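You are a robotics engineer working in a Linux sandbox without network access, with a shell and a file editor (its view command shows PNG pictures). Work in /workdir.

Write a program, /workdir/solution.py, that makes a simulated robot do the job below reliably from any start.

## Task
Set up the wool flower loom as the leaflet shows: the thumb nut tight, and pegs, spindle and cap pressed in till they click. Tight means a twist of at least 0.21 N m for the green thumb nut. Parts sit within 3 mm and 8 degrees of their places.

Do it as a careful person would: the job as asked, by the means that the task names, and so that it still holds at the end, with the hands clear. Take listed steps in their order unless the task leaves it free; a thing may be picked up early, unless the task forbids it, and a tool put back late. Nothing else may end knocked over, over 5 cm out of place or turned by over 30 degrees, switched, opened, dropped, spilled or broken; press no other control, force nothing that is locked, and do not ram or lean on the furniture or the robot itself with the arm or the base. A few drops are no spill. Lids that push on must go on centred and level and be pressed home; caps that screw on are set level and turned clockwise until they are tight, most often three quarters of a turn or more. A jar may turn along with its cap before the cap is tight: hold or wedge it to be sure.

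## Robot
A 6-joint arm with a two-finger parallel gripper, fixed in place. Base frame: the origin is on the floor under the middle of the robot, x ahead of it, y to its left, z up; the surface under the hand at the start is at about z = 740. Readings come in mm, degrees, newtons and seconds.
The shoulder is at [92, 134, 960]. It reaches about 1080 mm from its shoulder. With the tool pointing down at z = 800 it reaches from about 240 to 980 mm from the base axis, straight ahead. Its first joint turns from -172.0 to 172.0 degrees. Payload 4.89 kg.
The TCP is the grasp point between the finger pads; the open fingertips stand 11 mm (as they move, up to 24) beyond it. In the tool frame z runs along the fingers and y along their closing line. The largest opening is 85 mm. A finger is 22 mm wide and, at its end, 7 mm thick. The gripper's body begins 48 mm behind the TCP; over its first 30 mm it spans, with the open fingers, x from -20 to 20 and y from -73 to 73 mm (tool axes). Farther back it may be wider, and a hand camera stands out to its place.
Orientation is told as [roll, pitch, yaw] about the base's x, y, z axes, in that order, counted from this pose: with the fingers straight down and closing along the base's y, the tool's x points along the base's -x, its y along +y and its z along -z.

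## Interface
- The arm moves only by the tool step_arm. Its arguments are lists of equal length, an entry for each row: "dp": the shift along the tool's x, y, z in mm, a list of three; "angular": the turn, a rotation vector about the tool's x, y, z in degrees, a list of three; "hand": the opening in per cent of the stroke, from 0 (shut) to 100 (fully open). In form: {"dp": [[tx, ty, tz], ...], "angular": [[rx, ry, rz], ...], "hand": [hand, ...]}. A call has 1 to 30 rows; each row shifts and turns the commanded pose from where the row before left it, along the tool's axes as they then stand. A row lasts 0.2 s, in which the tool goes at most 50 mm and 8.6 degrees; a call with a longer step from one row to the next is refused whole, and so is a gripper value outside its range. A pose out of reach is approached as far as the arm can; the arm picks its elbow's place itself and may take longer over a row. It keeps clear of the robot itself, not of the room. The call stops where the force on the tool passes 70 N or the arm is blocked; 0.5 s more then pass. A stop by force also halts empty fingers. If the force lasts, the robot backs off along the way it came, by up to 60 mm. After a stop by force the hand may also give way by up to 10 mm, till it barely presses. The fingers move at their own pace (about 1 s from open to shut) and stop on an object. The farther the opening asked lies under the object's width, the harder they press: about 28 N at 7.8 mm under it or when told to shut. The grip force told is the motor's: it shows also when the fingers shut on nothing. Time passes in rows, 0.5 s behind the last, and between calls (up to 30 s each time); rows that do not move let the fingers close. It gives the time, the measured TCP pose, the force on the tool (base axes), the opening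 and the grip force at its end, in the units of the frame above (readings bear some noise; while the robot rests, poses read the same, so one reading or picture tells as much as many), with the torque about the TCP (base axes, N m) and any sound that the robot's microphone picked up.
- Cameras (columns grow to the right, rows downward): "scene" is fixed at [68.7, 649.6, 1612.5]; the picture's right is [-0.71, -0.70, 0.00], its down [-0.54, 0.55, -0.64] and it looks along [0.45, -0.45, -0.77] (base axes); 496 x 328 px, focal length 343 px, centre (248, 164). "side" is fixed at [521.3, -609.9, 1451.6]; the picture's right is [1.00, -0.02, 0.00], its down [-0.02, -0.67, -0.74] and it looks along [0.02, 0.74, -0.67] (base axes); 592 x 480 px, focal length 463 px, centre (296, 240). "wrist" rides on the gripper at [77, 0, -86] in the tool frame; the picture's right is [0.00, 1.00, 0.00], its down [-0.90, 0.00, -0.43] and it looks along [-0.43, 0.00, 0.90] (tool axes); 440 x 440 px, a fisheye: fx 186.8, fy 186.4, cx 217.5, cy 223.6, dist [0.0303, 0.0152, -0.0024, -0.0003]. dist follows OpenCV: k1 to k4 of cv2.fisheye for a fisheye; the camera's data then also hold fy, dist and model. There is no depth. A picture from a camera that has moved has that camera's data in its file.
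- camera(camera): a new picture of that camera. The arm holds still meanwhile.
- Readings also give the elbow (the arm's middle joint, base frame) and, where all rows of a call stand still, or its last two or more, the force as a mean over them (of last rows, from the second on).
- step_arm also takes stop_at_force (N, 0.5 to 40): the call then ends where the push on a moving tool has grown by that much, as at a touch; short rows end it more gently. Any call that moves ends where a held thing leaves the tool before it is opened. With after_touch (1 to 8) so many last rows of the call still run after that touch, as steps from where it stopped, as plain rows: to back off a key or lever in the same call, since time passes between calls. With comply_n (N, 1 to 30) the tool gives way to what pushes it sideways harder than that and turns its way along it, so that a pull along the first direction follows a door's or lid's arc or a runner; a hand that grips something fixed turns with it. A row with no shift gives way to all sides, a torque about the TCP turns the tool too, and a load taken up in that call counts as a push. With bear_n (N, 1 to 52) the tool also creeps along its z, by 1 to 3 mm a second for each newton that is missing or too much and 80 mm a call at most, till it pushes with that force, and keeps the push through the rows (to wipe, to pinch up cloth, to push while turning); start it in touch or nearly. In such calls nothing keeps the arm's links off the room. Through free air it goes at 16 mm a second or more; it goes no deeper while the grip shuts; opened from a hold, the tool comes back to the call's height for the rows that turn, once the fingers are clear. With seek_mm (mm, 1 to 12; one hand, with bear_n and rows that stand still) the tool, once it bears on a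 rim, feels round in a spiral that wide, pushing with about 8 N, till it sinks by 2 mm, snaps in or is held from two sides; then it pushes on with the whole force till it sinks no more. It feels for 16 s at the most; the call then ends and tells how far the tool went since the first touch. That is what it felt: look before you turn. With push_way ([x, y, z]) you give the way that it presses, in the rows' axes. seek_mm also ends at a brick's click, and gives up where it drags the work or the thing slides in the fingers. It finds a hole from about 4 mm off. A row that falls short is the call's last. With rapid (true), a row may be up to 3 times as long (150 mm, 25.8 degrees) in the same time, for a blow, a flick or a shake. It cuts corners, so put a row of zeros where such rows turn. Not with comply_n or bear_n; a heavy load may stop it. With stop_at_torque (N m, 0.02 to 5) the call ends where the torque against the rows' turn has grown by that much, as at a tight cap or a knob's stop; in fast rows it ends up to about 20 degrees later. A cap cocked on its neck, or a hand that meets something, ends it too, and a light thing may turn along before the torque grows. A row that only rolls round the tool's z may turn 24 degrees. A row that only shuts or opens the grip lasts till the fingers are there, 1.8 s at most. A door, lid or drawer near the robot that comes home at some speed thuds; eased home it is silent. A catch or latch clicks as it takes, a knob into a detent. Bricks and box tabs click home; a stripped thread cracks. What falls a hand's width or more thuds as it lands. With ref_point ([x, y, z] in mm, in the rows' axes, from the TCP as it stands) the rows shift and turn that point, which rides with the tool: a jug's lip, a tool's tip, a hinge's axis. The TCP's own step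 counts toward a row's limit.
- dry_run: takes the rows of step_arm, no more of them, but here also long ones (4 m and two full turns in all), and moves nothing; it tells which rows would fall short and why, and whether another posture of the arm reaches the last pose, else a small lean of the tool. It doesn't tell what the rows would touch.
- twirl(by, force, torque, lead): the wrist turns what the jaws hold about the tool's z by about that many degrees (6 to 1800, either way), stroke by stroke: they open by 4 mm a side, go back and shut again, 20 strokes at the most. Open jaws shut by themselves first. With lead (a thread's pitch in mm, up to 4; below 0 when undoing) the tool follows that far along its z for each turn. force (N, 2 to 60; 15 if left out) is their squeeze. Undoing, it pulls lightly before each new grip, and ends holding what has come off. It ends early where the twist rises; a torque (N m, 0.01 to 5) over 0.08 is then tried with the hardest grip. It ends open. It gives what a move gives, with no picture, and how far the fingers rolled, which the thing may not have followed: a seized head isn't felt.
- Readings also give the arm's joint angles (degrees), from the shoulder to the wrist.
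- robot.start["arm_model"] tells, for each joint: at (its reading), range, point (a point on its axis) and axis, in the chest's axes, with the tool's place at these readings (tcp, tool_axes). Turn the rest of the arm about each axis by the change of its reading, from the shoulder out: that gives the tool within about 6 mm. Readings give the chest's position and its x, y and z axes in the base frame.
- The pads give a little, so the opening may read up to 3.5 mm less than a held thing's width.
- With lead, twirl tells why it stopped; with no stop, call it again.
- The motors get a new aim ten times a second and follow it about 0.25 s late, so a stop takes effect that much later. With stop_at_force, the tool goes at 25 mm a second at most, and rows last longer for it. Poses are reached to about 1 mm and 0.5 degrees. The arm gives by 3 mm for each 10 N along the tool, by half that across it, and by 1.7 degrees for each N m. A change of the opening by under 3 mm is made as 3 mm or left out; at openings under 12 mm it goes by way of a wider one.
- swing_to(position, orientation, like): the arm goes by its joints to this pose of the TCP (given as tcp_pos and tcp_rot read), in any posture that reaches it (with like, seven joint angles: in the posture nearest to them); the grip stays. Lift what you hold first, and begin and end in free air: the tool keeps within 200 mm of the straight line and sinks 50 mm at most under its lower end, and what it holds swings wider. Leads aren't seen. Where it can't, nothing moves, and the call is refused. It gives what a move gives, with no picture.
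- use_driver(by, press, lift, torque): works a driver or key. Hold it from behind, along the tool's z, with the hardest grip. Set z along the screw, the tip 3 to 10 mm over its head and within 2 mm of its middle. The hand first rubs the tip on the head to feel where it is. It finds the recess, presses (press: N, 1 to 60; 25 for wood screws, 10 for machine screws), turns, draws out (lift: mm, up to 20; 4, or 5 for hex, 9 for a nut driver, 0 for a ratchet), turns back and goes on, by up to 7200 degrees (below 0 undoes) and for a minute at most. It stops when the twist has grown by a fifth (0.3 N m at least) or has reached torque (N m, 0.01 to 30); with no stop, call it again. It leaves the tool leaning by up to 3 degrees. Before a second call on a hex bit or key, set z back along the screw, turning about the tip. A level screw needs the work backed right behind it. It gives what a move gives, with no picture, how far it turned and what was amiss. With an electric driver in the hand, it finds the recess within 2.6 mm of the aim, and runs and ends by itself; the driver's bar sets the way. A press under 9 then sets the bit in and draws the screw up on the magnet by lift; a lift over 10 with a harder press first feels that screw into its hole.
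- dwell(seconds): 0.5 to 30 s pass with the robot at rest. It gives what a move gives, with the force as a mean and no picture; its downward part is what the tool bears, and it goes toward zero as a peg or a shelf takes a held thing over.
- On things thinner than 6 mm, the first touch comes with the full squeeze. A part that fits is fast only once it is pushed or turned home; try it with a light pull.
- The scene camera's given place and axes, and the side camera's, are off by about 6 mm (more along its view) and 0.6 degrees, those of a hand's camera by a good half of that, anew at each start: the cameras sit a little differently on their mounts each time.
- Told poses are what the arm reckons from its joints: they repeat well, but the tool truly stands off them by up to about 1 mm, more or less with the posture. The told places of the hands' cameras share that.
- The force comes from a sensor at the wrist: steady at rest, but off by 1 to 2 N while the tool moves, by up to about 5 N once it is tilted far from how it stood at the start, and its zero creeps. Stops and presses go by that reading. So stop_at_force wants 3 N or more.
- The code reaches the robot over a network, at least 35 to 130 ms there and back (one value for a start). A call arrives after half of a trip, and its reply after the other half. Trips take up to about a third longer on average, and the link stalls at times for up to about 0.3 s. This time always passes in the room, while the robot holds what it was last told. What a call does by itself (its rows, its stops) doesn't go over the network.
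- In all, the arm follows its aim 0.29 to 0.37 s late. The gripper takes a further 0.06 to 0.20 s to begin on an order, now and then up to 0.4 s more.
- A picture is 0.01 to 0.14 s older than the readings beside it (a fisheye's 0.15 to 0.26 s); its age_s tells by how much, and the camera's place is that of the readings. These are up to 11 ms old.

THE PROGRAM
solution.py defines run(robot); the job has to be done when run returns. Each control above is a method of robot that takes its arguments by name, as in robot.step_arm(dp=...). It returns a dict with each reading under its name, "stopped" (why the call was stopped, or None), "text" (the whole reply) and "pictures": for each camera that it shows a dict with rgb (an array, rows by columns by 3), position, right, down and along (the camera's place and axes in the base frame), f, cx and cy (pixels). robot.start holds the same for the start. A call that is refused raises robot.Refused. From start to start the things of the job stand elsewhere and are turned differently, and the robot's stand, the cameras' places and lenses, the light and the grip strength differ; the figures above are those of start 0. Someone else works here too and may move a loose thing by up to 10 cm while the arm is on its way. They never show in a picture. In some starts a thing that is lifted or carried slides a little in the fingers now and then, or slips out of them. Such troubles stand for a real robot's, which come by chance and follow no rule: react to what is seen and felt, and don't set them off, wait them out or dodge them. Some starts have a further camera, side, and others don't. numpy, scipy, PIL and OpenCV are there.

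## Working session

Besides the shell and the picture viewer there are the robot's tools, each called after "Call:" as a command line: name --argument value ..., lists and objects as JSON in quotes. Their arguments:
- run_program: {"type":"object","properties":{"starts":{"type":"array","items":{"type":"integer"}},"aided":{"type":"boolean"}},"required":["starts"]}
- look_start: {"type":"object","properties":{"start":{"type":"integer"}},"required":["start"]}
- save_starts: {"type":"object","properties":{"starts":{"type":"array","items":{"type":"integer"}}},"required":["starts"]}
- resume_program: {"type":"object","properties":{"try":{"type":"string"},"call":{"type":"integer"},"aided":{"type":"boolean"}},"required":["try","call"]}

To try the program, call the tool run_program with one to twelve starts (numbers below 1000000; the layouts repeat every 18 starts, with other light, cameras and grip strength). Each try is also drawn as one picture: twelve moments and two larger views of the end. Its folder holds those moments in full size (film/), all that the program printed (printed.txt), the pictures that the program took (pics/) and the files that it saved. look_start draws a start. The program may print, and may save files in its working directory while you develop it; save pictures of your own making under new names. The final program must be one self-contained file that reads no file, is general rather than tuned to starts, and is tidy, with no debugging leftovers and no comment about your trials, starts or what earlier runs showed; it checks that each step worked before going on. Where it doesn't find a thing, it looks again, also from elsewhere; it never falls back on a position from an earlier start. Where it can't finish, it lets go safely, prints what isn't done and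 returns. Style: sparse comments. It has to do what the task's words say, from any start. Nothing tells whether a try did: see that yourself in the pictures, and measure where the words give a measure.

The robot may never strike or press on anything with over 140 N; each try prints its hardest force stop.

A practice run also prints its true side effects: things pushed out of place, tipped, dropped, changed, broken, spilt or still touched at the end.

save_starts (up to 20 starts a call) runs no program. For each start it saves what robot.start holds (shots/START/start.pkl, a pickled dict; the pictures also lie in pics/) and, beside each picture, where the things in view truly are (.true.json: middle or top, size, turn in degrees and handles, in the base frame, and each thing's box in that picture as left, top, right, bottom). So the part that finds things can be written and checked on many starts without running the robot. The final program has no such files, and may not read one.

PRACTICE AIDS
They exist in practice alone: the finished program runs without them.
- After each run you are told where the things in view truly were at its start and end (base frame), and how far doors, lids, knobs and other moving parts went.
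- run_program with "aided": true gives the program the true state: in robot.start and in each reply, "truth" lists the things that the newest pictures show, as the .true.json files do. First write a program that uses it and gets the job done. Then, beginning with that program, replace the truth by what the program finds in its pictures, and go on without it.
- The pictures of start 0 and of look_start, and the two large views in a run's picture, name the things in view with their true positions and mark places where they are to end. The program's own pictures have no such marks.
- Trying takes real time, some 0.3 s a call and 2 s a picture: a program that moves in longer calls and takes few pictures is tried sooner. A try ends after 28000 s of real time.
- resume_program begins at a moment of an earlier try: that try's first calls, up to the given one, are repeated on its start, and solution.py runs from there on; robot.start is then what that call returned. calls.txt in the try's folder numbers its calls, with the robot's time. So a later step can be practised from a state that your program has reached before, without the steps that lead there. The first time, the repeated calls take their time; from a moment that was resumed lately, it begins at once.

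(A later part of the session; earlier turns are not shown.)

```bash
cd /workdir && cat src/f_eye.py src/f_find.py
```

```text
SURVEY_HEIGHT = 215
WRIST_SKIN = np.vstack([skin(piece, 12) for piece in WRIST_PIECES])


@lru_cache(maxsize=None)
def hand_skin(opening):
    return (np.vstack([skin(piece, 3) for piece in finger_pieces(opening)]),
            np.vstack([skin(piece, 6) for piece in body_pieces(opening)]))


class Worker:
    """Getting about the table and looking at it."""

    def __init__(self, robot):
        self.robot = robot
        self.arm = Arm(robot)
        self.room = Room()
        self.mount = np.zeros(6)
        self.table_colour = None
        self.load = np.zeros((0, 3))

    def snap(self):
        picture = self.robot.camera(camera='wrist')['pictures']['wrist']
        return View(picture, self.mount, self.arm.pose, self.arm.opening, self.table_colour)

    def fits(self, pose, opening, relief, margin, air=0.0, strain=0.0):
        """Whether the arm reaches the pose with the fingers margin away from things, and all of it air above them."""
        spare, wrist = self.arm.kin.solve(pose)
        if spare < -strain:
            return False
        fingers, body = hand_skin(round(opening))
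        wide = max(margin, 4)
        return (relief.gap(pose.world(fingers), margin, air > 0) > max(air, 1)
                and relief.gap(pose.world(body), wide) > max(air, 3)
                and relief.gap(pose.world(WRIST_SKIN), wide + 4) > max(air, 6)
                and relief.gap(wrist, 50) > 60)

    def open_way(self, stations, relief, air):
        opening = max(self.arm.opening, self.arm.hand * 0.85) if not len(self.load) else self.arm.opening
        for a, b in zip(stations, stations[1:]):
            count = int(max(np.linalg.norm(b.p - a.p) / 15, abs(b.yaw - a.yaw) / 6, abs(b.lean - a.lean) / 6)) + 1
            for i in range(count + 1):
                pose = a.towards(b, i / count)
                if not self.fits(pose, opening, relief, 12, air, 4) or relief.gap(pose.world(self.load), 12) < air:
                    return False
        return True

    def plan(self, here, goal, relief, air):
        """The lowest free way across, or None."""
        middle = here.towards(goal, 0.5)
        radius = np.hypot(*middle.p[:2])
        inner = Pose(middle.p * np.clip(radius, 560, 780) / radius, middle.yaw)
        ways = [[here, goal], [here, inner, goal], [here, Pose(inner.p, here.yaw), Pose(inner.p, goal.yaw), goal]]
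        for z in np.arange(min(here.p[2], goal.p[2]), max(here.p[2], goal.p[2], self.room.table + 330) + 12, 12):
            for way in ways:
                way = [s.lifted(max(z, s.p[2]) if s is here or s is goal else z) for s in way]
                if self.open_way(way, relief, air):
                    return way
        return None

    def travel(self, goal, air=15, extra=()):
        """Goes up, across and down to the goal."""
        arm, room = self.arm, self.room
        here, goal = arm.aim, arm.kin.unwound(goal)
        way = apart(here.p, goal.p) > 40 and self.plan(here, goal, room.relief(extra=[*extra, *room.roaming()]), air)
        way = way or self.plan(here, goal, room.relief(extra=extra), air)
        if not way:
            raise Failed('no free way for the arm')
        step, turn_step = (25, 6) if len(self.load) else (45, 8)
        if not arm.move(way[0], *way, way[-1], goal, step=step, turn_step=turn_step, settle=2):
            raise Failed('the arm was stopped on its way: %s' % arm.stopped)

    def vantage(self, point, height, yaw=None):
        """A free pose with the camera above the point, or as nearly so as the arm reaches."""
        relief, out = self.room.relief(), bearing(point)
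        wish = self.arm.aim.yaw if yaw is None else yaw
        for back, lean, rise in ((0, 0, 0), (0, 0, 30), (0, 20, 20), (50, 20, 20), (100, 25, 20), (160, 30, 30), (0, 0, 120)):
            yaws = sorted(out + np.arange(-150, 151, 30), key=lambda a: abs(a - wish)) if lean == 0 else [out]
            for a in yaws:
                eye = at_height(point, self.room.table + height + rise) - back * heading(out)
                pose = self.arm.kin.unwound(pose_with(CAMERA, eye, a, lean))
                if self.fits(pose, 85, relief, 12, 16) and self.arm.kin.solve(pose.shifted(50 * UP))[0] > 0:
                    return pose
        raise Failed('no place to look from')

    def survey(self, again=0):
        """Looks over the whole table; each repeat looks from other places."""
        dx, dy, yaw = [(0, 0, -90), (-110, 110, 90), (60, -70, -90), (-60, 40, 0)][again % 4]
        places = [np.array([640.0 + dx, y + dy]) for y in range(-260, 621, 220)]
        self.arm.set_opening(85)
        views = []
        for place in places if self.arm.p[1] < 200 else places[::-1]:
            place *= min(1.0, 900 / np.hypot(*place))
            self.travel(Pose(at_height(place, self.room.table + SURVEY_HEIGHT), yaw), air=40)
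            views.append(self.snap())
        if self.table_colour is None:
            self.table_colour = np.median([v.table_colour for v in views], 0)
        self.room.read_survey(views)
        return views

    def calibrate(self):
        """Finds how the camera truly sits on the hand, and the boards' exact poses, from their holes."""
        room = self.room
        names = ['base'] + ['block'] * (room.block is not None)
        aim = on_board(room.base, (-10, -100))
        out = self.arm.kin.pan(Pose(aim, 0))
        views = []
        self.arm.set_opening(0)
        for yaw, lean, height in ((0, 25, 180), (0, -30, 160), (90, 25, 180), (150, 0, 175), (60, 0, 175),
                                  (-30, 0, 175), (-120, 0, 175), (-90, 25, 180), (-90, -30, 160)):
            eye = aim + height * UP - height * np.tan(np.radians(lean + (8 if lean else 0))) * heading(out + yaw)
            for rise in range(0, 100, 15):
                pose = pose_with(CAMERA, eye + rise * UP, out + yaw, lean)
                if self.fits(pose, 85, room.relief(), 12, 16):
                    self.travel(pose)
                    views.append(self.snap())
                    break
        self.adjust(views, names)

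    def adjust(self, views, names):
        room = self.room
        x = np.concatenate([self.mount, [0]] + [getattr(room, name)[[0, 1, 3]] for name in names])

        def poses(x):
            return [np.array([a, b, getattr(room, name)[2] + x[6], yaw]) for name, (a, b, yaw) in zip(names, x[7:].reshape(-1, 3))]

        def misfit(x):
            for view in views:
                view.place(x[:6])
            boards = poses(x)
            errors = [(view.project(on_board(boards[k], xy)) - pixel) / 0.25 for view, k, xy, pixel in marks]
            return np.concatenate(errors + [x[:7] / [4, 4, 4, 0.5, 0.5, 0.5, 1.5], (x[7:] - first) / 30])

        first = x[7:].copy()
        for search in (13, 4):
            marks = [(view, k, xy, view.project(spot)) for view in views for k, pose in enumerate(poses(x))
                     for xy, spot in holes_seen(view, names[k], pose, search)]
            if sum(k == 0 for _, k, _, _ in marks) < 8:
                raise Failed("the base's holes are not found")
            x = least_squares(misfit, x, loss='soft_l1').x
            misfit(x)
        self.mount = x[:6]
        for name, pose in zip(names, poses(x)):
            getattr(room, name)[[0, 1, 3]] = pose[[0, 1, 3]]




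class Finder(Worker):
    """Finding the loose parts."""

    surveys, view, fallen = 0, None, frozenset()

    def look_round(self):
        self.surveys += 1
        return self.survey(self.surveys)

    def look(self, point, height=150, yaw=None):
        self.arm.set_opening(85)
        self.travel(self.vantage(point, height, yaw))
        view = self.snap()
        if not self.room.track_block(view):
            log('BLOCK moved room')
            self.look_round()
            self.travel(self.vantage(point, height, yaw))
            view = self.snap()
        self.room.read_clutter(view, 0.85)
        self.view = view
        return view

    def locate(self, kind, near=None):
        """A loose part of this kind, seen from close above."""
        room = self.room
        for _ in range(4):
            tried = []
            for _ in range(6):
                if kind in CLUTTER:
                    places = room.spots(kind)
                else:
                    places = [room.big[kind].foot] if kind in room.big else []
                places = [p for p in ([] if near is None else [near]) + places if all(apart(p, q) > 20 for q in tried)]
                if not places:
                    break
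                place = at_height(places[0], room.table)
                view = self.look(place, 150 if kind in CLUTTER and kind not in self.fallen else 190)
                part = self.inspect(view, kind, place) if kind in self.fallen else self.find(view, kind, place)
                if part is None:
                    tried.append(places[0])
                    continue
                near = part.at(part.length / 2)
                room.add(part)
                if apart(near, place) < 25 or kind in self.fallen:
                    return part
            self.look_round()
            near = None
        raise Failed('the %s is not found' % kind)

    def find(self, view, kind, near):
        for search in (22, 110):
            if kind == 'disc':
                part = find_disc(view, near, search)
            elif kind == 'guide':
                part = self.find_guide(view, near, search)
            else:
                part = self.find_round(view, kind, near, search)
            if part is not None:
                return part
        return None

    def find_round(self, view, kind, near, search, besides=()):
        """The part of this kind whose outline fits best within search of near, or None."""
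        room, floor = self.room, self.room.floor(near)
        others = room.look_alikes(kind) + list(besides)

        def sight(middle, half, step):
            patch = Patch(view, at_height(middle, floor + (50 if kind == 'bobbin' else CLUTTER[kind][0])), half, step)
            return patch, patch.take(part_share(view, kind)), patch.clear * (grow(patch.draw(others), 1 / step) == 0)

        def part(x, y, yaw=0.0):
            return lying(kind, x, y, yaw, floor) if kind in LYING else Part(kind, [x, y, floor])

        def shape(*values):
            return part(*values).shape()

        patch, seen, weight = sight(near, search + 55, 1.0)
        allowed = np.linalg.norm(patch.points[..., :2] - near[:2], axis=-1) <= search
        score, *x = best_match(patch, shape, range(0, 360, 10) if kind in LYING else [0], seen, weight, allowed)
        if score < 0.1:
            log('not found', kind, score, near, search)
            return None
        x, floor = x if kind in LYING else x[:2], room.floor(x)
        x, agrees = fit_outline([sight(x, PROFILE[kind][-1][0] / 2 + 22, 0.5)], shape, x, (0.5, 0.5, 1.0)[:len(x)])
        log('found', kind, score, x, agrees, floor)
        return part(*x) if agrees > 0.52 else None

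    def find_guide(self, view, near, search):
        """The guide, standing in the peg block."""
        def shape(x, y, yaw):
            return guide_shape(np.array([x, y, self.room.table + GUIDE_IN_BLOCK]), UP, heading(yaw))

        def sight(middle, half, step):
            patch = Patch(view, at_height(middle, self.room.table + 62), half, step)
            return patch, patch.share('blue'), patch.clear

        patch, seen, weight = sight(near, search + 40, 1.0)
        allowed = np.linalg.norm(patch.points[..., :2] - near[:2], axis=-1) <= search
        score, *x = best_match(patch, shape, range(0, 180, 10), seen, weight, allowed)
        if score < 0.1:
            return None
        (x, y, yaw), agrees = fit_outline([sight(x, 35, 0.4)], shape, x, (0.4, 0.4, 1.0))
        log('found guide', score, x, y, yaw, agrees, self.room.guide_yaw())
        return Part('guide', [x, y, self.room.table + GUIDE_IN_BLOCK], UP, heading(yaw)) if agrees > 0.6 else None

    def blob(self, view, kind, near):
        """Where the nearest thing of this kind's colour shows, or None."""
        patch = Patch(view, near, 170, 1.0)
        mask = (patch.take(part_share(view, kind)) > 0.5) & (patch.clear > 0.9)
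        mask &= grow(patch.draw(self.room.look_alikes(kind)), 3) == 0
        mask = cv2.morphologyEx(mask.astype(np.uint8), cv2.MORPH_OPEN, disk(12 if kind == 'bobbin' else 2))
        _, _, stats, middles = cv2.connectedComponentsWithStats(mask)
        spots = [patch.point(m[::-1]) for m, area in zip(middles[1:], stats[1:, cv2.CC_STAT_AREA]) if area > 110]
        return min(spots, key=lambda spot: apart(spot, near), default=None)

    def inspect(self, view, kind, near):
        """A fallen part near a place, however it has come to lie; or None."""
        room = self.room
        if kind == 'disc':
            discs = (find_disc(view, near + z * UP, 110, 12) for z in range(0, 61, 10))
            return next(filter(None, discs), None)
        spot = self.blob(view, kind, at_height(near, room.floor(near) + 10))
        if spot is None:
            return None
        floor, out = room.floor(spot), bearing(spot)
        ray = view.eye + np.outer((room.table + np.arange(4, 90, 2) - view.eye[2]) / (spot - view.eye)[2], spot - view.eye)
        views = [view] + [self.look(spot - 95 * heading(out + a), floor - room.table + 150, out + a) for a in (-115, 0, 115)]
        shares = [[Patch(v, p, 8, 2, level=False).take(part_share(v, kind)).mean() for p in ray] for v in views[1:]]
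        middle, ground = ray[np.argmax(blur(np.sum(shares, 0, dtype=np.float32), 2))], room.relief([Part(kind, spot)], clutter=False)
        sights = []
        for v in views:
            patch = Patch(v, middle, Part(kind, middle).length / 2 + 32, 0.8, level=False)
            hidden = np.any([ground.under(p, 0) + room.table > p[..., 2] + 2
                             for p in (patch.points + s * unit(v.eye - patch.points) for s in range(24, 90, 6))], 0)
            weight = patch.clear * ~hidden * (grow(patch.draw(room.look_alikes(kind)), 2) == 0)
            sights.append((patch, patch.take(part_share(v, kind)), weight.astype(np.float32)))
        part, fit = fit_pose(sights, kind, middle)
        log('inspected', part, fit, middle)
        return self.settled(part) if fit > 0.4 else None

    def settled(self, part):
        """The part, put exactly into its normal rest if it is nearly so."""
        if part.kind in ('nut', 'bobbin') and part.slope() < 0:
            part = part.flipped()
        middle, lowest = part.at(part.length / 2), part.surface()[:, 2].min()
        floor = self.room.floor(middle)
        floor = floor if abs(lowest - floor) < 5 else lowest
        if part.kind in LYING and abs(part.slope() - LYING[part.kind][0]) < 8 and floor != lowest:
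            return lying(part.kind, *middle[:2], bearing(part.axis), floor)
        if part.kind not in LYING and part.slope() > 78:
            return Part(part.kind, at_height(middle, floor), UP, unit(at_height(part.across, 0)))
        return part.moved((floor - lowest) * UP)

    def still_there(self, view, part):
        if part.kind == 'disc':
            seen = fit_rings(view, part, [5, 5, 0.5, 0.1, 0.1, 5])
            log('still', seen and seen.foot - part.foot)
            return seen is not None and apart(seen.foot, part.foot) < 3
        off, score = offset_of(view, part, self.room.boards())
        log('still', part.kind, off, score)
        return score > -0.55 and np.linalg.norm(off) < 4.5
```

```bash
cd /workdir && cat src/g_hand.py src/i_run.py
```

```text
# Upright parts: their width where they are gripped, and how far above their foot the fingertips go.
UPRIGHT_GRIP = {'disc': (34, 16.5), 'nut': (30, 3), 'cap': (26, 2.5), 'bobbin': (48, 28), 'guide': (10, 44)}
# Where a tumbled part can be held across its axis: from, to, and its width there.
WAIST = {'yellow': (14, 26, 12), 'orange': (14, 42, 12), 'spindle': (30, 70, 10), 'disc': (22, 28, 34), 'nut': (7, 13, 30),
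         'cap': (6, 13, 26), 'bobbin': (24, 36, 48), 'guide': (24, 40, 10)}
SLANT = 50  # between the fingers and a peg that is taken to be set upright


def tumbled(part):
    if part.kind in LYING:
        return abs(part.slope() - LYING[part.kind][0]) > 0.01
    return part.slope() < 85


def upright_lean(held):
    """The lean of the hand at which a held part stands upright."""
    return float(np.degrees(np.arctan2(-held.axis[0], -held.axis[2])))


class Grip:
    """Where the fingers shut; with touch, they first feel for the surface under the part."""

    def __init__(self, pose, opening, width, touch=False):
        self.pose, self.opening, self.width, self.touch = pose, opening, width, touch


class Handler(Finder):
    """Taking and setting down single parts."""

    held = grip = left = None

    def holding(self):
        return self.held.in_room(self.arm.pose)

    def hold(self, part):
        self.held = None if part is None else part.in_tool(self.arm.pose)
        self.load = np.zeros((0, 3)) if part is None else np.vstack(self.held.shape() + [self.held.foot])

    def upright_pose(self, foot, yaw, held=None):
        """The pose in which the held part stands upright with its lower end at foot."""
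        held = held or self.held
        return self.arm.kin.unwound(pose_with(held.foot, foot, yaw, upright_lean(held)))

    def can_take(self, grip, relief, margin):
        return self.fits(grip.pose.shifted(UP * grip.touch), grip.opening, relief, margin) \
            and self.arm.kin.solve(grip.pose.shifted(90 * UP))[0] > 0

    def upright_grips(self, part, relief):
        width, height = UPRIGHT_GRIP[part.kind]
        out = bearing(part.foot)
        if part.kind == 'guide':
            yaws = sorted(bearing(part.across) + np.array([-90, 90]), key=lambda a: abs(wrap(a - out)))
        else:
            yaws = out + np.array(sorted(range(-180, 180, 15), key=abs))
        for lean in sorted(range(-56, 41, 8), key=lambda a: abs(a - 1)):
            tips = part.at(height + 7 + 11 * np.sin(np.radians(abs(lean))) - 7 * (1 - np.cos(np.radians(lean))))
            for play in (8, 5, 3, 2):
                for yaw in yaws:
                    pose = self.arm.kin.unwound(pose_with([0, 0, tip_reach(width) - 7], tips, yaw, lean))
                    grip = Grip(pose, width + 2 * play, width)
                    if self.can_take(grip, relief, min(play, 5)):
                        yield grip

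    def slant_grips(self, part, relief, plays=(6, 4, 2.5)):
        """From the head's side and short of the head, so that the part can be turned upright."""
        width = 10 if part.kind == 'spindle' else 12
        along = 44 if part.kind == 'spindle' else min(part.length - 8 - 11.6 / np.tan(np.radians(SLANT)), 32)
        corner = at_height(part.at(along), self.room.table + 1)
        pose = pose_with([11, 0, tip_reach(width)], corner, bearing(-part.axis), 90 - SLANT - LYING[part.kind][0])
        for play in plays:
            grip = Grip(self.arm.kin.unwound(pose), width + 2 * play + 1, width, True)
            if self.can_take(grip, relief, play):
                yield grip

    def shifting_grips(self, part, relief):
        """From straight above, across the part or over its ends: only good for moving it to a clear place."""
        points = part.surface()
        floor, yaw, middle = points[:, 2].min(), bearing(part.axis), part.length / 2
        spots = sorted(np.arange(16, part.length, 4), key=lambda s: abs(s - middle))
        ways = [(part.at(s), 0, 1.5) for s in spots + [12, 8]]
        if part.kind == 'spindle':
            ways += [(part.at(14.5) + k * part.across, 90, 20.5) for k in (0, 4, -4)]
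        else:
            ways += [(part.at(middle) + k * part.across, 90 + skew, 1.5) for skew in (0, 5, -5, 10, -10, 15, -15)
                     for k in (0, 2, -2, 4, -4, 6, -6, 8, -8) if abs(k) + middle * np.sin(np.radians(abs(skew))) < 11.5]
        ways += [(part.at(s), skew, 1.5) for skew in (12, -12, 24, -24) for s in spots
                 if relief.gap(part.moved(0, turn(UP, skew), s).surface(), 1, False) > 0]
        for play, (point, skew, height) in product((6, 4, 2.5, 1.5), ways):
            frame = turn(UP, yaw + skew)
            local = (points - point) @ frame
            between = local[(np.abs(local[:, 0]) < 11 + play) & (points[:, 2] > floor + height - 1), 1]
            width = np.ptp(between)
            tcp = at_height(point + frame[:, 1] * (between.min() + width / 2), floor + height + tip_reach(width))
            for half in (0, 180) if width + 2 * play < 85 else ():
                grip = Grip(self.arm.kin.unwound(Pose(tcp, yaw + skew + half)), width + 2 * play, width, height < 5)
                if self.can_take(grip, relief, play):
                    yield grip

    def righting_grips(self, part, relief, halfway=True):
        """(grip, lean to set it down at) for bringing a tumbled part to its normal rest, or else onto its side."""
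        first, last, width = WAIST[part.kind]
        points, fingers = part.surface(), hand_skin(width)[0]
        side = 90 - LYING[part.kind][0] if part.kind in LYING else 90
        rests = [(side, -side)] if part.kind in LYING else [(0, 180) if part.kind in ('nut', 'bobbin') else (0,), (90, -90)]
        yaws = bearing(part.axis) + np.array([0, 180]) if abs(part.slope()) < 78 else bearing(part.foot) + np.arange(0, 360, 30)
        spots = list(product((10, 7, 4, 2.5), (0, 4, -4, 8, -8), sorted(np.linspace(first, last, 5), key=lambda s: abs(2 * s - first - last))))
        for rest, play, lean, yaw in product(rests[:1 + halfway], (6, 3), sorted(range(-60, 46, 5), key=abs), yaws):
            upright = upright_lean(part.in_tool(Pose(part.foot, yaw, lean)))
            down = min((wrap(upright + change) for change in rest), key=abs)
            if not -60 < down < 46 or max(abs(down), abs(lean)) > 5 + abs(down - lean) * 0.7 and play > 3:
                continue
            for deep, x, along in spots:
                pose = self.arm.kin.unwound(pose_with([x, 0, tip_reach(width) - deep], part.at(along), yaw, lean))
                local, vertical = pose.local(points), tool_axes(0, down)[2]
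                between = local[(np.abs(local[:, 0]) < 12.5) & (local[:, 2] < tip_reach(width) + 1)]
                grip = Grip(pose, width + 2 * play, width)
                if np.abs(between[:, 1]).max() < width / 2 + 1.5 and between[:, 2].min() > -44 \
                        and (fingers @ vertical).min() > (local @ vertical).min() - 1.5 and self.can_take(grip, relief, play):
                    yield grip, down
                    break

    def descend(self, part, pose, opening):
        """Goes down beside a part till just above the pose; returns from what height."""
        arm, relief = self.arm, self.room.relief(extra=part.shape())
        height = next((h for h in range(10, 200, 4) if self.fits(pose.shifted(h * UP), opening, relief, 12, 7)), None)
        if height is None:
            raise Failed('no room above the %s' % part.kind)
        arm.set_opening(opening)
        self.travel(pose.shifted(height * UP), 6, part.shape())
        if not self.still_there(self.snap(), part):
            raise Missed('the %s has been moved' % part.kind)
        if arm.probe(pose.p + 3 * UP - arm.aim.p, 6, 3):
            raise Missed('the hand met something on its way down to the %s' % part.kind)
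        return height

    def take(self, part, grip):
        arm, goal = self.arm, grip.pose
        height = self.descend(part, goal, grip.opening)
        if grip.touch:
            arm.settle(goal.shifted(3 * UP))
            if not arm.probe(-14 * UP, 4):
                raise Missed('nothing is felt under the %s' % part.kind)
            log('touch', arm.p - goal.p)
            goal = goal.lifted(arm.p[2] + 0.8 + tip_reach(grip.width) - tip_reach(grip.opening))
        arm.settle(goal)
        arm.fingers(0)
        log('gripped', part.kind, grip.width, arm.opening, arm.squeeze, arm.p - grip.pose.p)
        if arm.opening < 3:
            raise Missed('the fingers shut on nothing')
        closing = arm.pose.R[:, 1]
        self.hold(part.moved(closing * (closing @ (arm.p - grip.pose.p))))
        self.grip = Grip(arm.pose, grip.opening, arm.opening)
        self.room.remove(part)
        if not arm.move(arm.aim.shifted(height * UP), step=8, settle=2) or arm.opening < 3:
            raise Failed('the %s was lost in lifting' % part.kind)

    def let_go(self, opening):
        """Opens the fingers and rises till they are above the part."""
        arm = self.arm
        top = arm.pose.world(self.load)[:, 2].max()
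        arm.fingers(opening)
        self.hold(None)
        self.rise(top + 12 - arm.pose.world(hand_skin(0)[0])[:, 2].min())

    def rise(self, height):
        self.arm.move(self.arm.aim.shifted(height * UP), step=12, settle=1)

    def clear_places(self, near, radius):
        """Places on the table with that much room round them, the nearest first."""
        room = self.room
        free = ndimage.distance_transform_edt(room.top & (room.relief().grown[0] == 0))[::20, ::20] > radius
        places = np.argwhere(free) * 20 + GRID_ORIGIN
        reach = np.linalg.norm(places, axis=1)
        places = places[(reach > 520) & (reach < 850) & (places[:, 0] > 400)]
        return places[np.argsort(np.linalg.norm(places - near[:2], axis=1))]

    def put_down(self, lean=None, away=None):
        """Lays the held part down where it can be taken well, by default as it was taken; returns where."""
        arm, room, held = self.arm, self.room, self.held
        relief, kind = room.relief(), held.kind
        radius = np.linalg.norm(self.load - held.at(held.length / 2), axis=1).max() + 25
        places = [p for p in self.clear_places(arm.p, radius) if away is None or apart(p, away) > 150]
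        for place, change in product(places[:150], sorted(range(-180, 180, 30), key=abs)):
            pose = Pose([0, 0, 0], self.grip.pose.yaw + change, self.grip.pose.lean if lean is None else lean)
            lowest = min(pose.world(np.vstack([self.load, hand_skin(round(arm.opening))[0]]))[:, 2])
            middle = held.in_room(pose).at(held.length / 2)
            pose = arm.kin.unwound(pose.shifted(at_height(place - middle[:2], room.table - lowest)))
            if not self.can_take(Grip(pose, self.grip.opening + 8, 0, True), relief, 6):
                continue
            part = self.settled(held.in_room(pose))
            if kind in LYING and not any(self.slant_grips(lying(kind, *place, bearing(part.axis), room.table), relief, [9])):
                continue
            if kind not in LYING and abs(part.slope()) < 20 and not any(self.righting_grips(part, relief, False)):
                continue
            self.travel(pose.shifted(18 * UP), air=10)
            arm.probe(-28 * UP, 4)
            self.let_go(min(85, self.grip.opening + 8))
            room.add(part)
            return at_height(place, room.table)
        raise Failed('no clear place on the table')

    def moving_grip(self, part, relief):
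        return next(self.shifting_grips(part, relief) if part.kind in LYING else self.upright_grips(part, relief), None)

    def choose_grip(self, part, usable):
        """(grip, whether the part can be fitted from it, the lean to set it down at otherwise)."""
        relief = self.room.relief([part])
        if tumbled(part):
            grip, lean = next(self.righting_grips(part, relief), (None, None))
            return grip, False, lean
        if part.kind not in LYING:
            grips = self.upright_grips(part, relief)
        else:
            grips = self.slant_grips(part, relief) if part.foot[2] < self.room.table + 16 else []
        grip = next((grip for grip in grips if usable(part, grip)), None)
        return grip or self.moving_grip(part, relief), grip is not None, None

    def fetch(self, kind, usable):
        """Takes a part so that it can be set upright, moving it to a clear place first where need be."""
        near, self.left, pushes = self.left, None, 0
        for _ in range(14):
            part = self.locate(kind, near)
            near = part.at(part.length / 2)
            grip, fitting, lean = self.choose_grip(part, usable)
            log('fetch', part, fitting, lean, grip and (grip.pose.yaw - bearing(part.axis), grip.pose.lean, grip.opening, grip.width))
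            try:
                if grip:
                    self.take(part, grip)
                    if abs(self.arm.opening - grip.width) > 3 and fitting:
                        self.fallen |= {kind}
                    elif fitting:
                        return
                    near = self.put_down(lean)
                elif not self.move_neighbour(part):
                    pushes += 1
                    near = self.sweep(part, pushes // 3)
            except Missed as why:
                log('MISSED', why)
                self.withdraw()
        raise Failed('the %s could not be taken' % kind)

    def move_neighbour(self, part):
        """Sets aside a loose part that keeps the fingers from this one; False if there is none."""
        room, middle = self.room, at_height(part.at(part.length / 2), self.room.table)
        others = [self.find_round(self.view, kind, middle, 65, part.shape()) for kind in CLUTTER]
        for other in filter(None, others + [room.big.get('bobbin')]):
            if self.moving_grip(part, room.relief([part, other])):
                other = self.locate('bobbin') if other.kind == 'bobbin' else other
                grip = self.moving_grip(other, room.relief([other], part.shape()))
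                log('neighbour room', other, grip is not None)
                if grip:
                    self.take(other, grip)
                    self.put_down(away=middle)
                    return True
        return False

    def sweeps(self, part):
        """(cost, first pose, last pose) for pushing a part into the open with the shut fingers."""
        room, points = self.room, part.surface()
        middle, floor = points.mean(0), points[:, 2].min()
        everything, others = room.relief(), room.relief([part])
        solid = room.relief([part], clutter=False)
        core = part.at(np.linspace(0.15, 0.85, 8)[:, None] * part.length)
        sides = [pose[3] + a for pose in (room.base, room.block) if pose is not None for a in range(0, 360, 90)]
        for yaw in sides + list(range(15, 360, 30)):
            way, across = heading(yaw), heading(yaw + 90)
            for length in range(10, 280, 10):
                free = solid.gap(core + length * way, 2) > 0
                if not free or length >= 30 and solid.gap(core + length * way, 32) > 0:
                    break
            end = middle + length * way
            if not free or not 420 < np.hypot(*end[:2]) < 920 or not room.top[tuple(cells_of(end + 50 * way))]:
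                continue
            crowd = sum(others.gap(core + k * way, 12) < 0 for k in range(0, length + 30, 10))
            rear = at_height(middle, floor + 2 + tip_reach(0)) - (np.max((middle - points) @ way) + 13) * way
            for back, side, half in product(range(5, 90, 5), (0, 3, -3, 6, -6, 9, -9), (90, -90)):
                first = self.arm.kin.unwound(Pose(rear - back * way + side * across, yaw + half))
                last = first.shifted((back + length) * way)
                if self.fits(first, 0, everything, 3) and self.arm.kin.solve(first.shifted(60 * UP))[0] > 0 \
                        and all(self.fits(first.towards(last, s), 0, solid, 3) for s in np.linspace(1, 0, 12)):
                    yield back + length + 8 * crowd, first, last
                    break

    def sweep(self, part, choice):
        """Pushes a hemmed-in part into the open; returns about where it is then."""
        arm, sweeps = self.arm, sorted(self.sweeps(part), key=lambda sweep: sweep[0])
        if not sweeps:
            raise Failed('there is no room for the fingers at the %s' % part.kind)
        _, first, last = sweeps[choice % len(sweeps)]
        log('sweep room', first, last, len(sweeps))
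        self.descend(part, first, 0)
        arm.settle(first)
        arm.probe(last.p - first.p, 6, 4)
        log('swept room', arm.p - last.p, arm.force)
        way = unit(last.p - first.p)
        arm.move(arm.aim.shifted(-3 * way), step=3)
        self.rise(35)
        return arm.p + (13 + part.length / 2) * way

    def withdraw(self):
        """Opens empty fingers a little and rises."""
        arm = self.arm
        arm.resync()
        arm.fingers(max(arm.opening, 20))
        self.hold(None)
        self.rise(40)

    def recover(self):
        """Gets the hand empty after a failed step, and notes where the part was left."""
        arm = self.arm
        arm.resync()
        if self.held is not None:
            arm.fingers(0)
            if arm.opening > 3:
                self.rise(15)
                self.left = self.put_down()
                return
            self.left = self.holding().at(self.held.length / 2)
            self.fallen |= {self.held.kind}
        self.withdraw()

def attempt(job, step):
    """Does a step, starting it anew when it goes wrong; returns the last fault, or None."""
    for _ in range(ATTEMPTS):
        try:
            return step()
        except (Failed, job.robot.Refused) as why:
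            fault = str(why)
            log('FAULT', fault)
        try:
            job.recover()
        except (Failed, job.robot.Refused) as why:
            log('FAULT in recover', str(why))
            return '%s; %s' % (fault, why)
    return fault
```

```bash
cd /workdir && cat src/h_job.py; cat dbg.py x3.py; cat build.sh res.sh lg.sh sm.sh rng.sh; tail -8 solution.py
```

```text
PIN_DEPTH, SPINDLE_DEPTH, CAP_DEPTH, GUIDE_DEPTH = 11, 11.5, 9.5, 14
ATTEMPTS = 5
NUT_PITCH, NUT_TORQUE = 1.25, 0.3


class Job(Handler):
    """The steps of the leaflet."""

    standing = None

    def prepare(self):
        arm, room = self.arm, self.room
        views = self.survey()
        while room.base is None and self.surveys < 3:
            views = self.look_round()
        if room.base is None:
            raise Failed('the base is not found')
        self.calibrate()
        spot = on_board(room.base, (-20, -20))
        self.travel(Pose(spot + (tip_reach(0) + 15) * UP, bearing(spot)), air=10)
        if not arm.probe(-28 * UP, 4):
            raise Failed('the base is not felt')
        log('base height', arm.p[2] - tip_reach(0) - room.base[2])
        room.shift_up(arm.p[2] - tip_reach(0) - room.base[2])
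        top = on_board(room.base, BOLT, BOLT_HEIGHT - 2)
        seen = colour_spot(self.look(top, 190), 'grey', 'wood', top, 4)
        log('bolt', top, seen)
        if seen is not None:
            room.base[3] += wrap(bearing(seen - spot_of_holes(room.base)) - bearing(top - spot_of_holes(room.base)))
            room.base[:2] += (seen - on_board(room.base, BOLT))[:2]
        for view in views:
            view.place(self.mount)
        room.read_survey(views)

    def ways_in(self, held, mouth, depth, opening, yaws=None):
        """Poses that hold a part upright at the mouth with room for the hand further down, the roomiest first."""
        relief, out = self.room.relief(), bearing(mouth)
        yaws = out + np.array(sorted(range(-180, 180, 10), key=abs)) if yaws is None else yaws
        for margin in (12, 7, 4, 2):
            poses = [self.upright_pose(mouth, yaw, held) for yaw in yaws]
            spare = [min(self.arm.kin.solve(pose.shifted(z * UP))[0] for z in (-depth, 50)) for pose in poses]
            for i in np.argsort(-np.minimum(spare, 12), kind='stable'):
                if spare[i] > 0 and self.fits(poses[i].shifted(-depth * UP), opening, relief, margin):
                    yield poses[i]

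    def bring(self, kind, mouth, depth, yaws=lambda held: None):
        """Fetches a part and holds it just above the mouth."""
        def way(held, opening):
            return next(self.ways_in(held, mouth, depth, opening, yaws(held)), None)

        self.fetch(kind, lambda part, grip: way(part.in_tool(grip.pose), grip.width + 10) is not None)
        pose = way(self.held, self.grip.width + 10)
        if pose is None:
            raise Failed('no way in for the %s' % kind)
        self.travel(pose.shifted(14 * UP), air=12)
        if kind == 'disc':
            seen = fit_rings(self.snap(), self.holding(), [3, 3, 3, 2, 2, 3])
            log('in hand', self.holding(), seen)
            if seen is None:
                raise Failed('the disc has slid in the fingers')
            self.hold(seen)
            pose = self.upright_pose(mouth, pose.yaw + wrap(yaws(self.held)[0] - pose.yaw))
        self.arm.settle(self.upright_pose(mouth + 6 * UP, pose.yaw))

    def sink(self, mouth, depth, least, force=10):
        """Lowers the held part and feels it into its place, till it clicks or is at least so far past the mouth."""
        arm = self.arm

        def push(limit):
            way = depth - (mouth[2] - self.holding().foot[2])
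            arm.probe(-(max(way, 0) + 4 + 0.3 * limit) * UP, limit, 1 if way < 20 else 2)
            log('push', limit, mouth - self.holding().foot, arm.heard)
            if arm.opening < 3:
                raise Failed('the %s has slipped out' % self.held.kind)
            return mouth[2] - self.holding().foot[2] > least or 'snap' in arm.heard

        push(5)
        for width in (4, 8, None):
            if push(force):
                return
            if width is None:
                raise Failed('the %s does not go into its place' % self.held.kind)
            arm.follow([arm.aim] * 3, bear_n=8, seek_mm=width, push_way=(-UP @ arm.aim.R).tolist())
            log('seek', mouth - self.holding().foot, arm.reply.get('the tool went since the first touch'), (arm.stopped or '')[:40], arm.heard)
            arm.resync()

    def feel_top(self, part):
        """Touches a standing part with the shut fingertips; returns their pose once it is home."""
        arm = self.arm
        home = Pose(part.at(part.length + tip_reach(0)), arm.aim.yaw)
        arm.set_opening(0)
        self.travel(home.shifted(18 * UP), air=5)
        arm.settle(arm.aim)
        if not arm.probe(-22 * UP, 4):
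            self.standing, self.left = None, part.foot
            self.fallen |= {part.kind}
            raise Failed('the %s has not stayed in its place' % part.kind)
        log('rests', arm.p - home.p)
        return home

    def press(self, part, forces=(20, 26, 32)):
        """Presses a standing part down till it is home; all but the guide click."""
        arm, home = self.arm, self.feel_top(part)
        for force in forces:
            arm.probe(-25 * UP, force)
            log('pressed', arm.p - home.p, arm.heard)
            seated = arm.p[2] < home.p[2] + 2
            if seated and ('snap' in arm.heard or part.kind == 'guide'):
                break
            arm.move(home.lifted(arm.p[2] + 4), step=3, settle=2)
        if not seated:
            raise Failed('the %s does not go home' % part.kind)
        self.rise(20)

    def fit_disc(self):
        room = self.room
        seat = Part('disc', on_board(room.base, BOLT), UP, heading(room.base[3] + INDEX_ANGLE))

        def yaws(held):
            return [bearing(seat.across) - bearing(held.in_room(self.upright_pose(seat.foot, 0, held)).across)]

        mouth = seat.at(BOLT_HEIGHT)
        self.bring('disc', mouth, BOLT_HEIGHT, yaws)
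        self.sink(mouth, BOLT_HEIGHT, BOLT_HEIGHT - 5)
        self.let_go(50)
        room.fitted.append(seat)
        disc = fit_rings(self.look(seat.foot, 190), seat, [3, 3, 5, 2, 2, 3])
        log('disc', disc)
        if disc is None or np.linalg.norm(disc.foot - seat.foot) > 4:
            room.fitted.pop()
            raise Failed('the disc is not seated')
        room.fitted[0] = Part('disc', at_height(disc.foot, seat.foot[2]), UP, unit(at_height(disc.across, 0)))

    def fit_nut(self):
        arm, disc = self.arm, self.room.fitted[0]
        if self.standing is None:
            mouth = disc.at(BOLT_HEIGHT)
            self.bring('nut', mouth, 9)
            self.sink(mouth, 9, 6, 8)
            self.let_go(46)
            self.standing = Part('nut', disc.at(38))
        pose = Pose(disc.at(disc.length + 4.5 + tip_reach(30)), arm.kin.pan(Pose(disc.foot, 0)))
        arm.set_opening(46)
        self.travel(pose.shifted(25 * UP), air=3)
        for _ in range(5):
            arm.settle(pose)
            arm.read(self.robot.twirl(by=720, force=15, torque=NUT_TORQUE, lead=NUT_PITCH))
            arm.resync()
            log('twirl', arm.reply.get('fingers rolled'), arm.stopped, arm.heard)
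            if 'rose to the torque' in (arm.stopped or ''):
                break
        else:
            raise Failed('the nut does not get tight')
        self.rise(35)
        nut = Part('nut', disc.at(disc.length))
        if self.feel_top(nut).p[2] < arm.p[2] - 2:
            raise Failed('the nut has stuck above the disc')
        self.rise(20)
        self.done(nut)

    def fit_pressed(self, kind, mouth, depth):
        """A peg, the spindle or the cap."""
        part = Part(kind, mouth - depth * UP)
        if self.standing is None:
            short = kind == 'yellow'  # the fingers would meet the disc before it clicks
            self.bring(kind, mouth, 4 if short else depth)
            self.sink(mouth, 5 if short else depth, 3, 9 if short else 15)
            self.let_go(self.grip.width + 12)
            self.standing = part
        self.press(part)
        self.done(part)

    def fit_peg(self, colour, radius, angle):
        self.fit_pressed(colour, self.room.fitted[0].ring(radius, angle), PIN_DEPTH)

    def hole(self, place, radius):
        """A hole of the base, seen from above."""
        guess = on_board(self.room.base, place)
        seen = dark_spot(self.look(guess, 190), guess, radius, 5)
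        log('hole', guess, seen)
        return guess if seen is None else seen

    def fit_spindle(self):
        self.fit_pressed('spindle', self.hole(SPINDLE_HOLE, 4.4) if self.standing is None else self.standing.at(SPINDLE_DEPTH), SPINDLE_DEPTH)

    def fit_bobbin(self):
        spindle = self.room.fitted[-1]
        mouth, depth = spindle.at(spindle.length), spindle.length - 17.5
        self.bring('bobbin', mouth, depth)
        self.sink(mouth, depth, depth - 10, 6)
        self.let_go(64)
        self.done(Part('bobbin', spindle.at(17.5)))

    def fit_cap(self):
        spindle = self.room.fitted[-2]
        self.fit_pressed('cap', spindle.at(spindle.length), CAP_DEPTH)

    def fit_guide(self):
        along = self.room.base[3] + 90

        def yaws(held):
            return along - bearing(held.in_room(self.upright_pose(mouth, 0, held)).across) + np.array([0, 180])

        if self.standing is None:
            mouth = self.hole(GUIDE_HOLE, 5.8)
            self.bring('guide', mouth, GUIDE_DEPTH, yaws)
            self.sink(mouth, GUIDE_DEPTH, 4.5)
            self.let_go(26)
            self.standing = Part('guide', mouth - GUIDE_DEPTH * UP, UP, heading(along))
        self.press(self.standing, (8, 14))
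        self.done(self.standing)

    def done(self, part):
        self.room.fitted.append(part)
        self.standing, self.arm.heard = None, ''

    def steps(self):
        pegs = [('a%s peg' % (' yellow' if ring[0] == 'yellow' else 'n orange'), partial(self.fit_peg, *ring))
                for ring in sorted(RINGS, key=lambda ring: ring[0] == 'orange')]
        return [('finding the loom', self.prepare), ('the disc', self.fit_disc), ('the nut', self.fit_nut), *pegs,
                ('the spindle', self.fit_spindle), ('the bobbin', self.fit_bobbin), ('the cap', self.fit_cap),
                ('the guide', self.fit_guide)]


import pickle, time, traceback, sys
_snap=Worker.snap; _n=[0]; _calls=[0]
def _f(x):
    if isinstance(x,Part): return (x.kind,_f(x.foot),np.round(x.axis,3).tolist(),round(bearing(x.across),1))
    if isinstance(x,tuple): return tuple(_f(v) for v in x)
    if isinstance(x,Pose): return (_f(x.p),round(x.yaw,1),round(x.lean,1))
    return np.round(np.asarray(x,float),2).tolist() if isinstance(x,(np.ndarray,float,np.floating)) else x
def log(*a):
    with open('log.txt','a') as f: print('[%d]'%_calls[0],*[_f(x) for x in a],file=f)
def snap(self):
    v=_snap(self); _n[0]+=1
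    pickle.dump(dict(picture=v.picture,tool=(v.tool.p,v.tool.R),opening=v.opening,mount=self.mount,tc=self.table_colour,who=sys._getframe(1).f_code.co_name,held=getattr(self,'held',None) and vars(self.held),table=self.room.table,base=self.room.base,block=self.room.block,call=_calls[0]),open('v%03d.pkl'%_n[0],'wb'))
    log('snap',_n[0],sys._getframe(1).f_code.co_name)
    return v
Worker.snap=snap
class Spy:
    def __init__(s,robot): s.r=robot; s.start=robot.start; s.Refused=robot.Refused
    def __getattr__(s,name):
        def call(**k):
            rep=getattr(s.r,name)(**k); _calls[0]+=1
            with open('replies.txt','a') as f: print('[%d]'%_calls[0],name,{a:b for a,b in k.items() if a not in('dp','angular','hand')},len(k.get('dp',[])),k.get('hand',[0])[-1],'|',rep['text'].replace('\n',' | ') if name!='camera' else '',file=f)
            return rep
        return call
def _plain(o):
    if isinstance(o,(Part,Pose,Room,Kinematics,Arm,Grip)): return ('@',type(o).__name__,{k:_plain(v) for k,v in vars(o).items() if k not in('robot','reply')})
    if isinstance(o,dict): return {k:_plain(v) for k,v in o.items()}
    if isinstance(o,list): return [_plain(v) for v in o]
    return o
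def _rich(o):
    if isinstance(o,tuple) and len(o)==3 and isinstance(o[0],str) and o[0]=='@':
        x=object.__new__(globals()[o[1]]); vars(x).update({k:_rich(v) for k,v in o[2].items()}); return x
    if isinstance(o,dict): return {k:_rich(v) for k,v in o.items()}
    if isinstance(o,list): return [_rich(v) for v in o]
    return o
def keep(w,name):
    import gzip
    pickle.dump((_calls[0],{k:_plain(v) for k,v in vars(w).items() if k not in('robot','view')}),gzip.open(name+'.state','wb',1)); log('STATE',name,'call',_calls[0])
def restore(cls,robot,path):
    import gzip
    _calls[0],d=pickle.load(gzip.open(path,'rb')); w=object.__new__(cls); vars(w).update({k:_rich(v) for k,v in d.items()})
    w.robot=w.arm.robot=robot; return w
def go(w,first=0,last=99):
    t=time.process_time()
    for i,(name,step) in enumerate(w.steps()):
        if i<first or i>last: continue
        log('=====',i,name)
        try: why=attempt(w,step)
        except Exception as e:
            why=repr(e); log('CRASH',traceback.format_exc()[-900:])
        if why: log('FAILED',why); print(i,name,why); keep(w,'fail'); w.snap(); return
        keep(w,'s%d'%i)
    w.rise(60); log('ALL DONE cpu',time.process_time()-t)
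def run(robot):
    go(Job(Spy(robot)))
#!/bin/bash
cd /workdir; cat src/*.py $@ > solution.py; python3 -m py_compile solution.py
#!/bin/bash
# res.sh run state first [last]
cd /workdir; sed '/^def run/,$d' x3.py > x4.py
cat >> x4.py <<F
def run(robot):
    go(restore(Job,Spy(robot),'/workdir/runs/$1/$2.state'),$3,${4:-99})
F
./build.sh dbg.py x4.py; grep "STATE $2 " runs/$1/log.txt
#!/bin/bash
grep -v -E "snap [0-9]|STATE" /workdir/runs/$1*/log.txt | cut -c1-${2:-200}
#!/bin/bash
# sm.sh run : anomalies
for d in /workdir/runs/$1*; do echo "== $(basename $d) $(grep -m1 gripped $d/log.txt | cut -d' ' -f6)N"; grep -E "FAULT|MISSED|CRASH|FAILED|seek|caught (False|0)|ALL DONE|room" $d/log.txt | cut -c1-${2:-140}; done
rng () 
{ 
    ./lg.sh $1 ${4:-120} | awk -v a=$2 -v b=$3 '{n=substr($1,2)+0} n>=a&&n<=b' | grep -v "not found"
}
        why=attempt(w,lambda:drop(w,*t))
        if why: log('FAILED',why); break
    else:
        why=attempt(w,lambda:(w.fetch(todo[-1][0],lambda p,g:True),None)[1]); log('LAST',why)
    keep(w,'end')
def run(robot):
    try: trial(restore(Job,Spy(robot),'/workdir/runs/026_start16/s12.state'),[('cap',(-160,-40),45,110),('cap',(-82,-60),-60,90),('cap',(-160,0),-60,140),('cap',(-40,-90),30,90),('cap',(-160,0),-55,70)])
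    except Exception: log('CRASH',traceback.format_exc()[-900:])
```

Call:
resume_program --try "026_start16" --call 427

```text
start 16: the program ran to its end; ended at 2112 s after 490 calls; force stops 0; side effects: loom stop on the floor; picture: runs/027_start16/film.png
truly, at the start (base frame, mm): white petal disc middle [701.0, 616.0, 755.0], turned 164.0 degrees; orange wool bobbin middle [558.0, 626.0, 770.0], turned -159.0 degrees; blue yarn guide middle [682.0, 31.0, 782.0], turned -82.0 degrees; green thumb nut middle [552.0, 479.0, 748.0], turned -131.0 degrees; orange loom peg middle [558.0, -32.0, 747.0], turned 139.0 degrees; orange loom peg middle [539.0, 223.0, 747.0], turned 33.0 degrees; orange loom peg middle [673.0, -48.0, 747.0], turned -148.0 degrees; orange loom peg middle [556.0, 41.0, 747.0], turned -174.0 degrees; yellow loom peg middle [763.0, 436.0, 747.0], turned 152.0 degrees; yellow loom peg middle [564.0, 198.0, 747.0], turned -151.0 degrees; yellow loom peg middle [677.0, -104.0, 747.0], turned 61.0 degrees; yellow loom peg middle [785.0, 258.0, 747.0], turned 86.0 degrees; wooden spindle middle [765.0, 379.0, 750.0], turned -165.0 degrees; red spindle cap middle [742.0, 120.0, 750.0], turned 158.0 degrees; peg block middle [635.0, 67.0, 750.0], turned -82.0 degrees
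truly, at the end (base frame, mm): white petal disc middle [655.0, 405.0, 777.0], turned -90.0 degrees; orange wool bobbin middle [680.0, 245.0, 797.0], turned 172.0 degrees; blue yarn guide middle [682.0, 31.0, 782.0], turned -82.0 degrees; green thumb nut middle [655.0, 405.0, 800.0], turned -141.0 degrees; orange loom peg middle [713.0, 405.0, 793.0], turned -19.0 degrees; orange loom peg middle [597.0, 405.0, 793.0], turned 40.0 degrees; orange loom peg middle [655.0, 347.0, 793.0], turned -127.0 degrees; orange loom peg middle [655.0, 463.0, 793.0], turned 94.0 degrees; yellow loom peg middle [689.0, 372.0, 785.0], turned -26.0 degrees; yellow loom peg middle [622.0, 372.0, 785.0], turned -110.0 degrees; yellow loom peg middle [688.0, 439.0, 785.0], turned 89.0 degrees; yellow loom peg middle [622.0, 439.0, 785.0], turned 106.0 degrees; wooden spindle middle [680.0, 245.0, 794.0], turned 83.0 degrees; red spindle cap middle [540.0, 314.0, 13.0], turned -59.0 degrees
```

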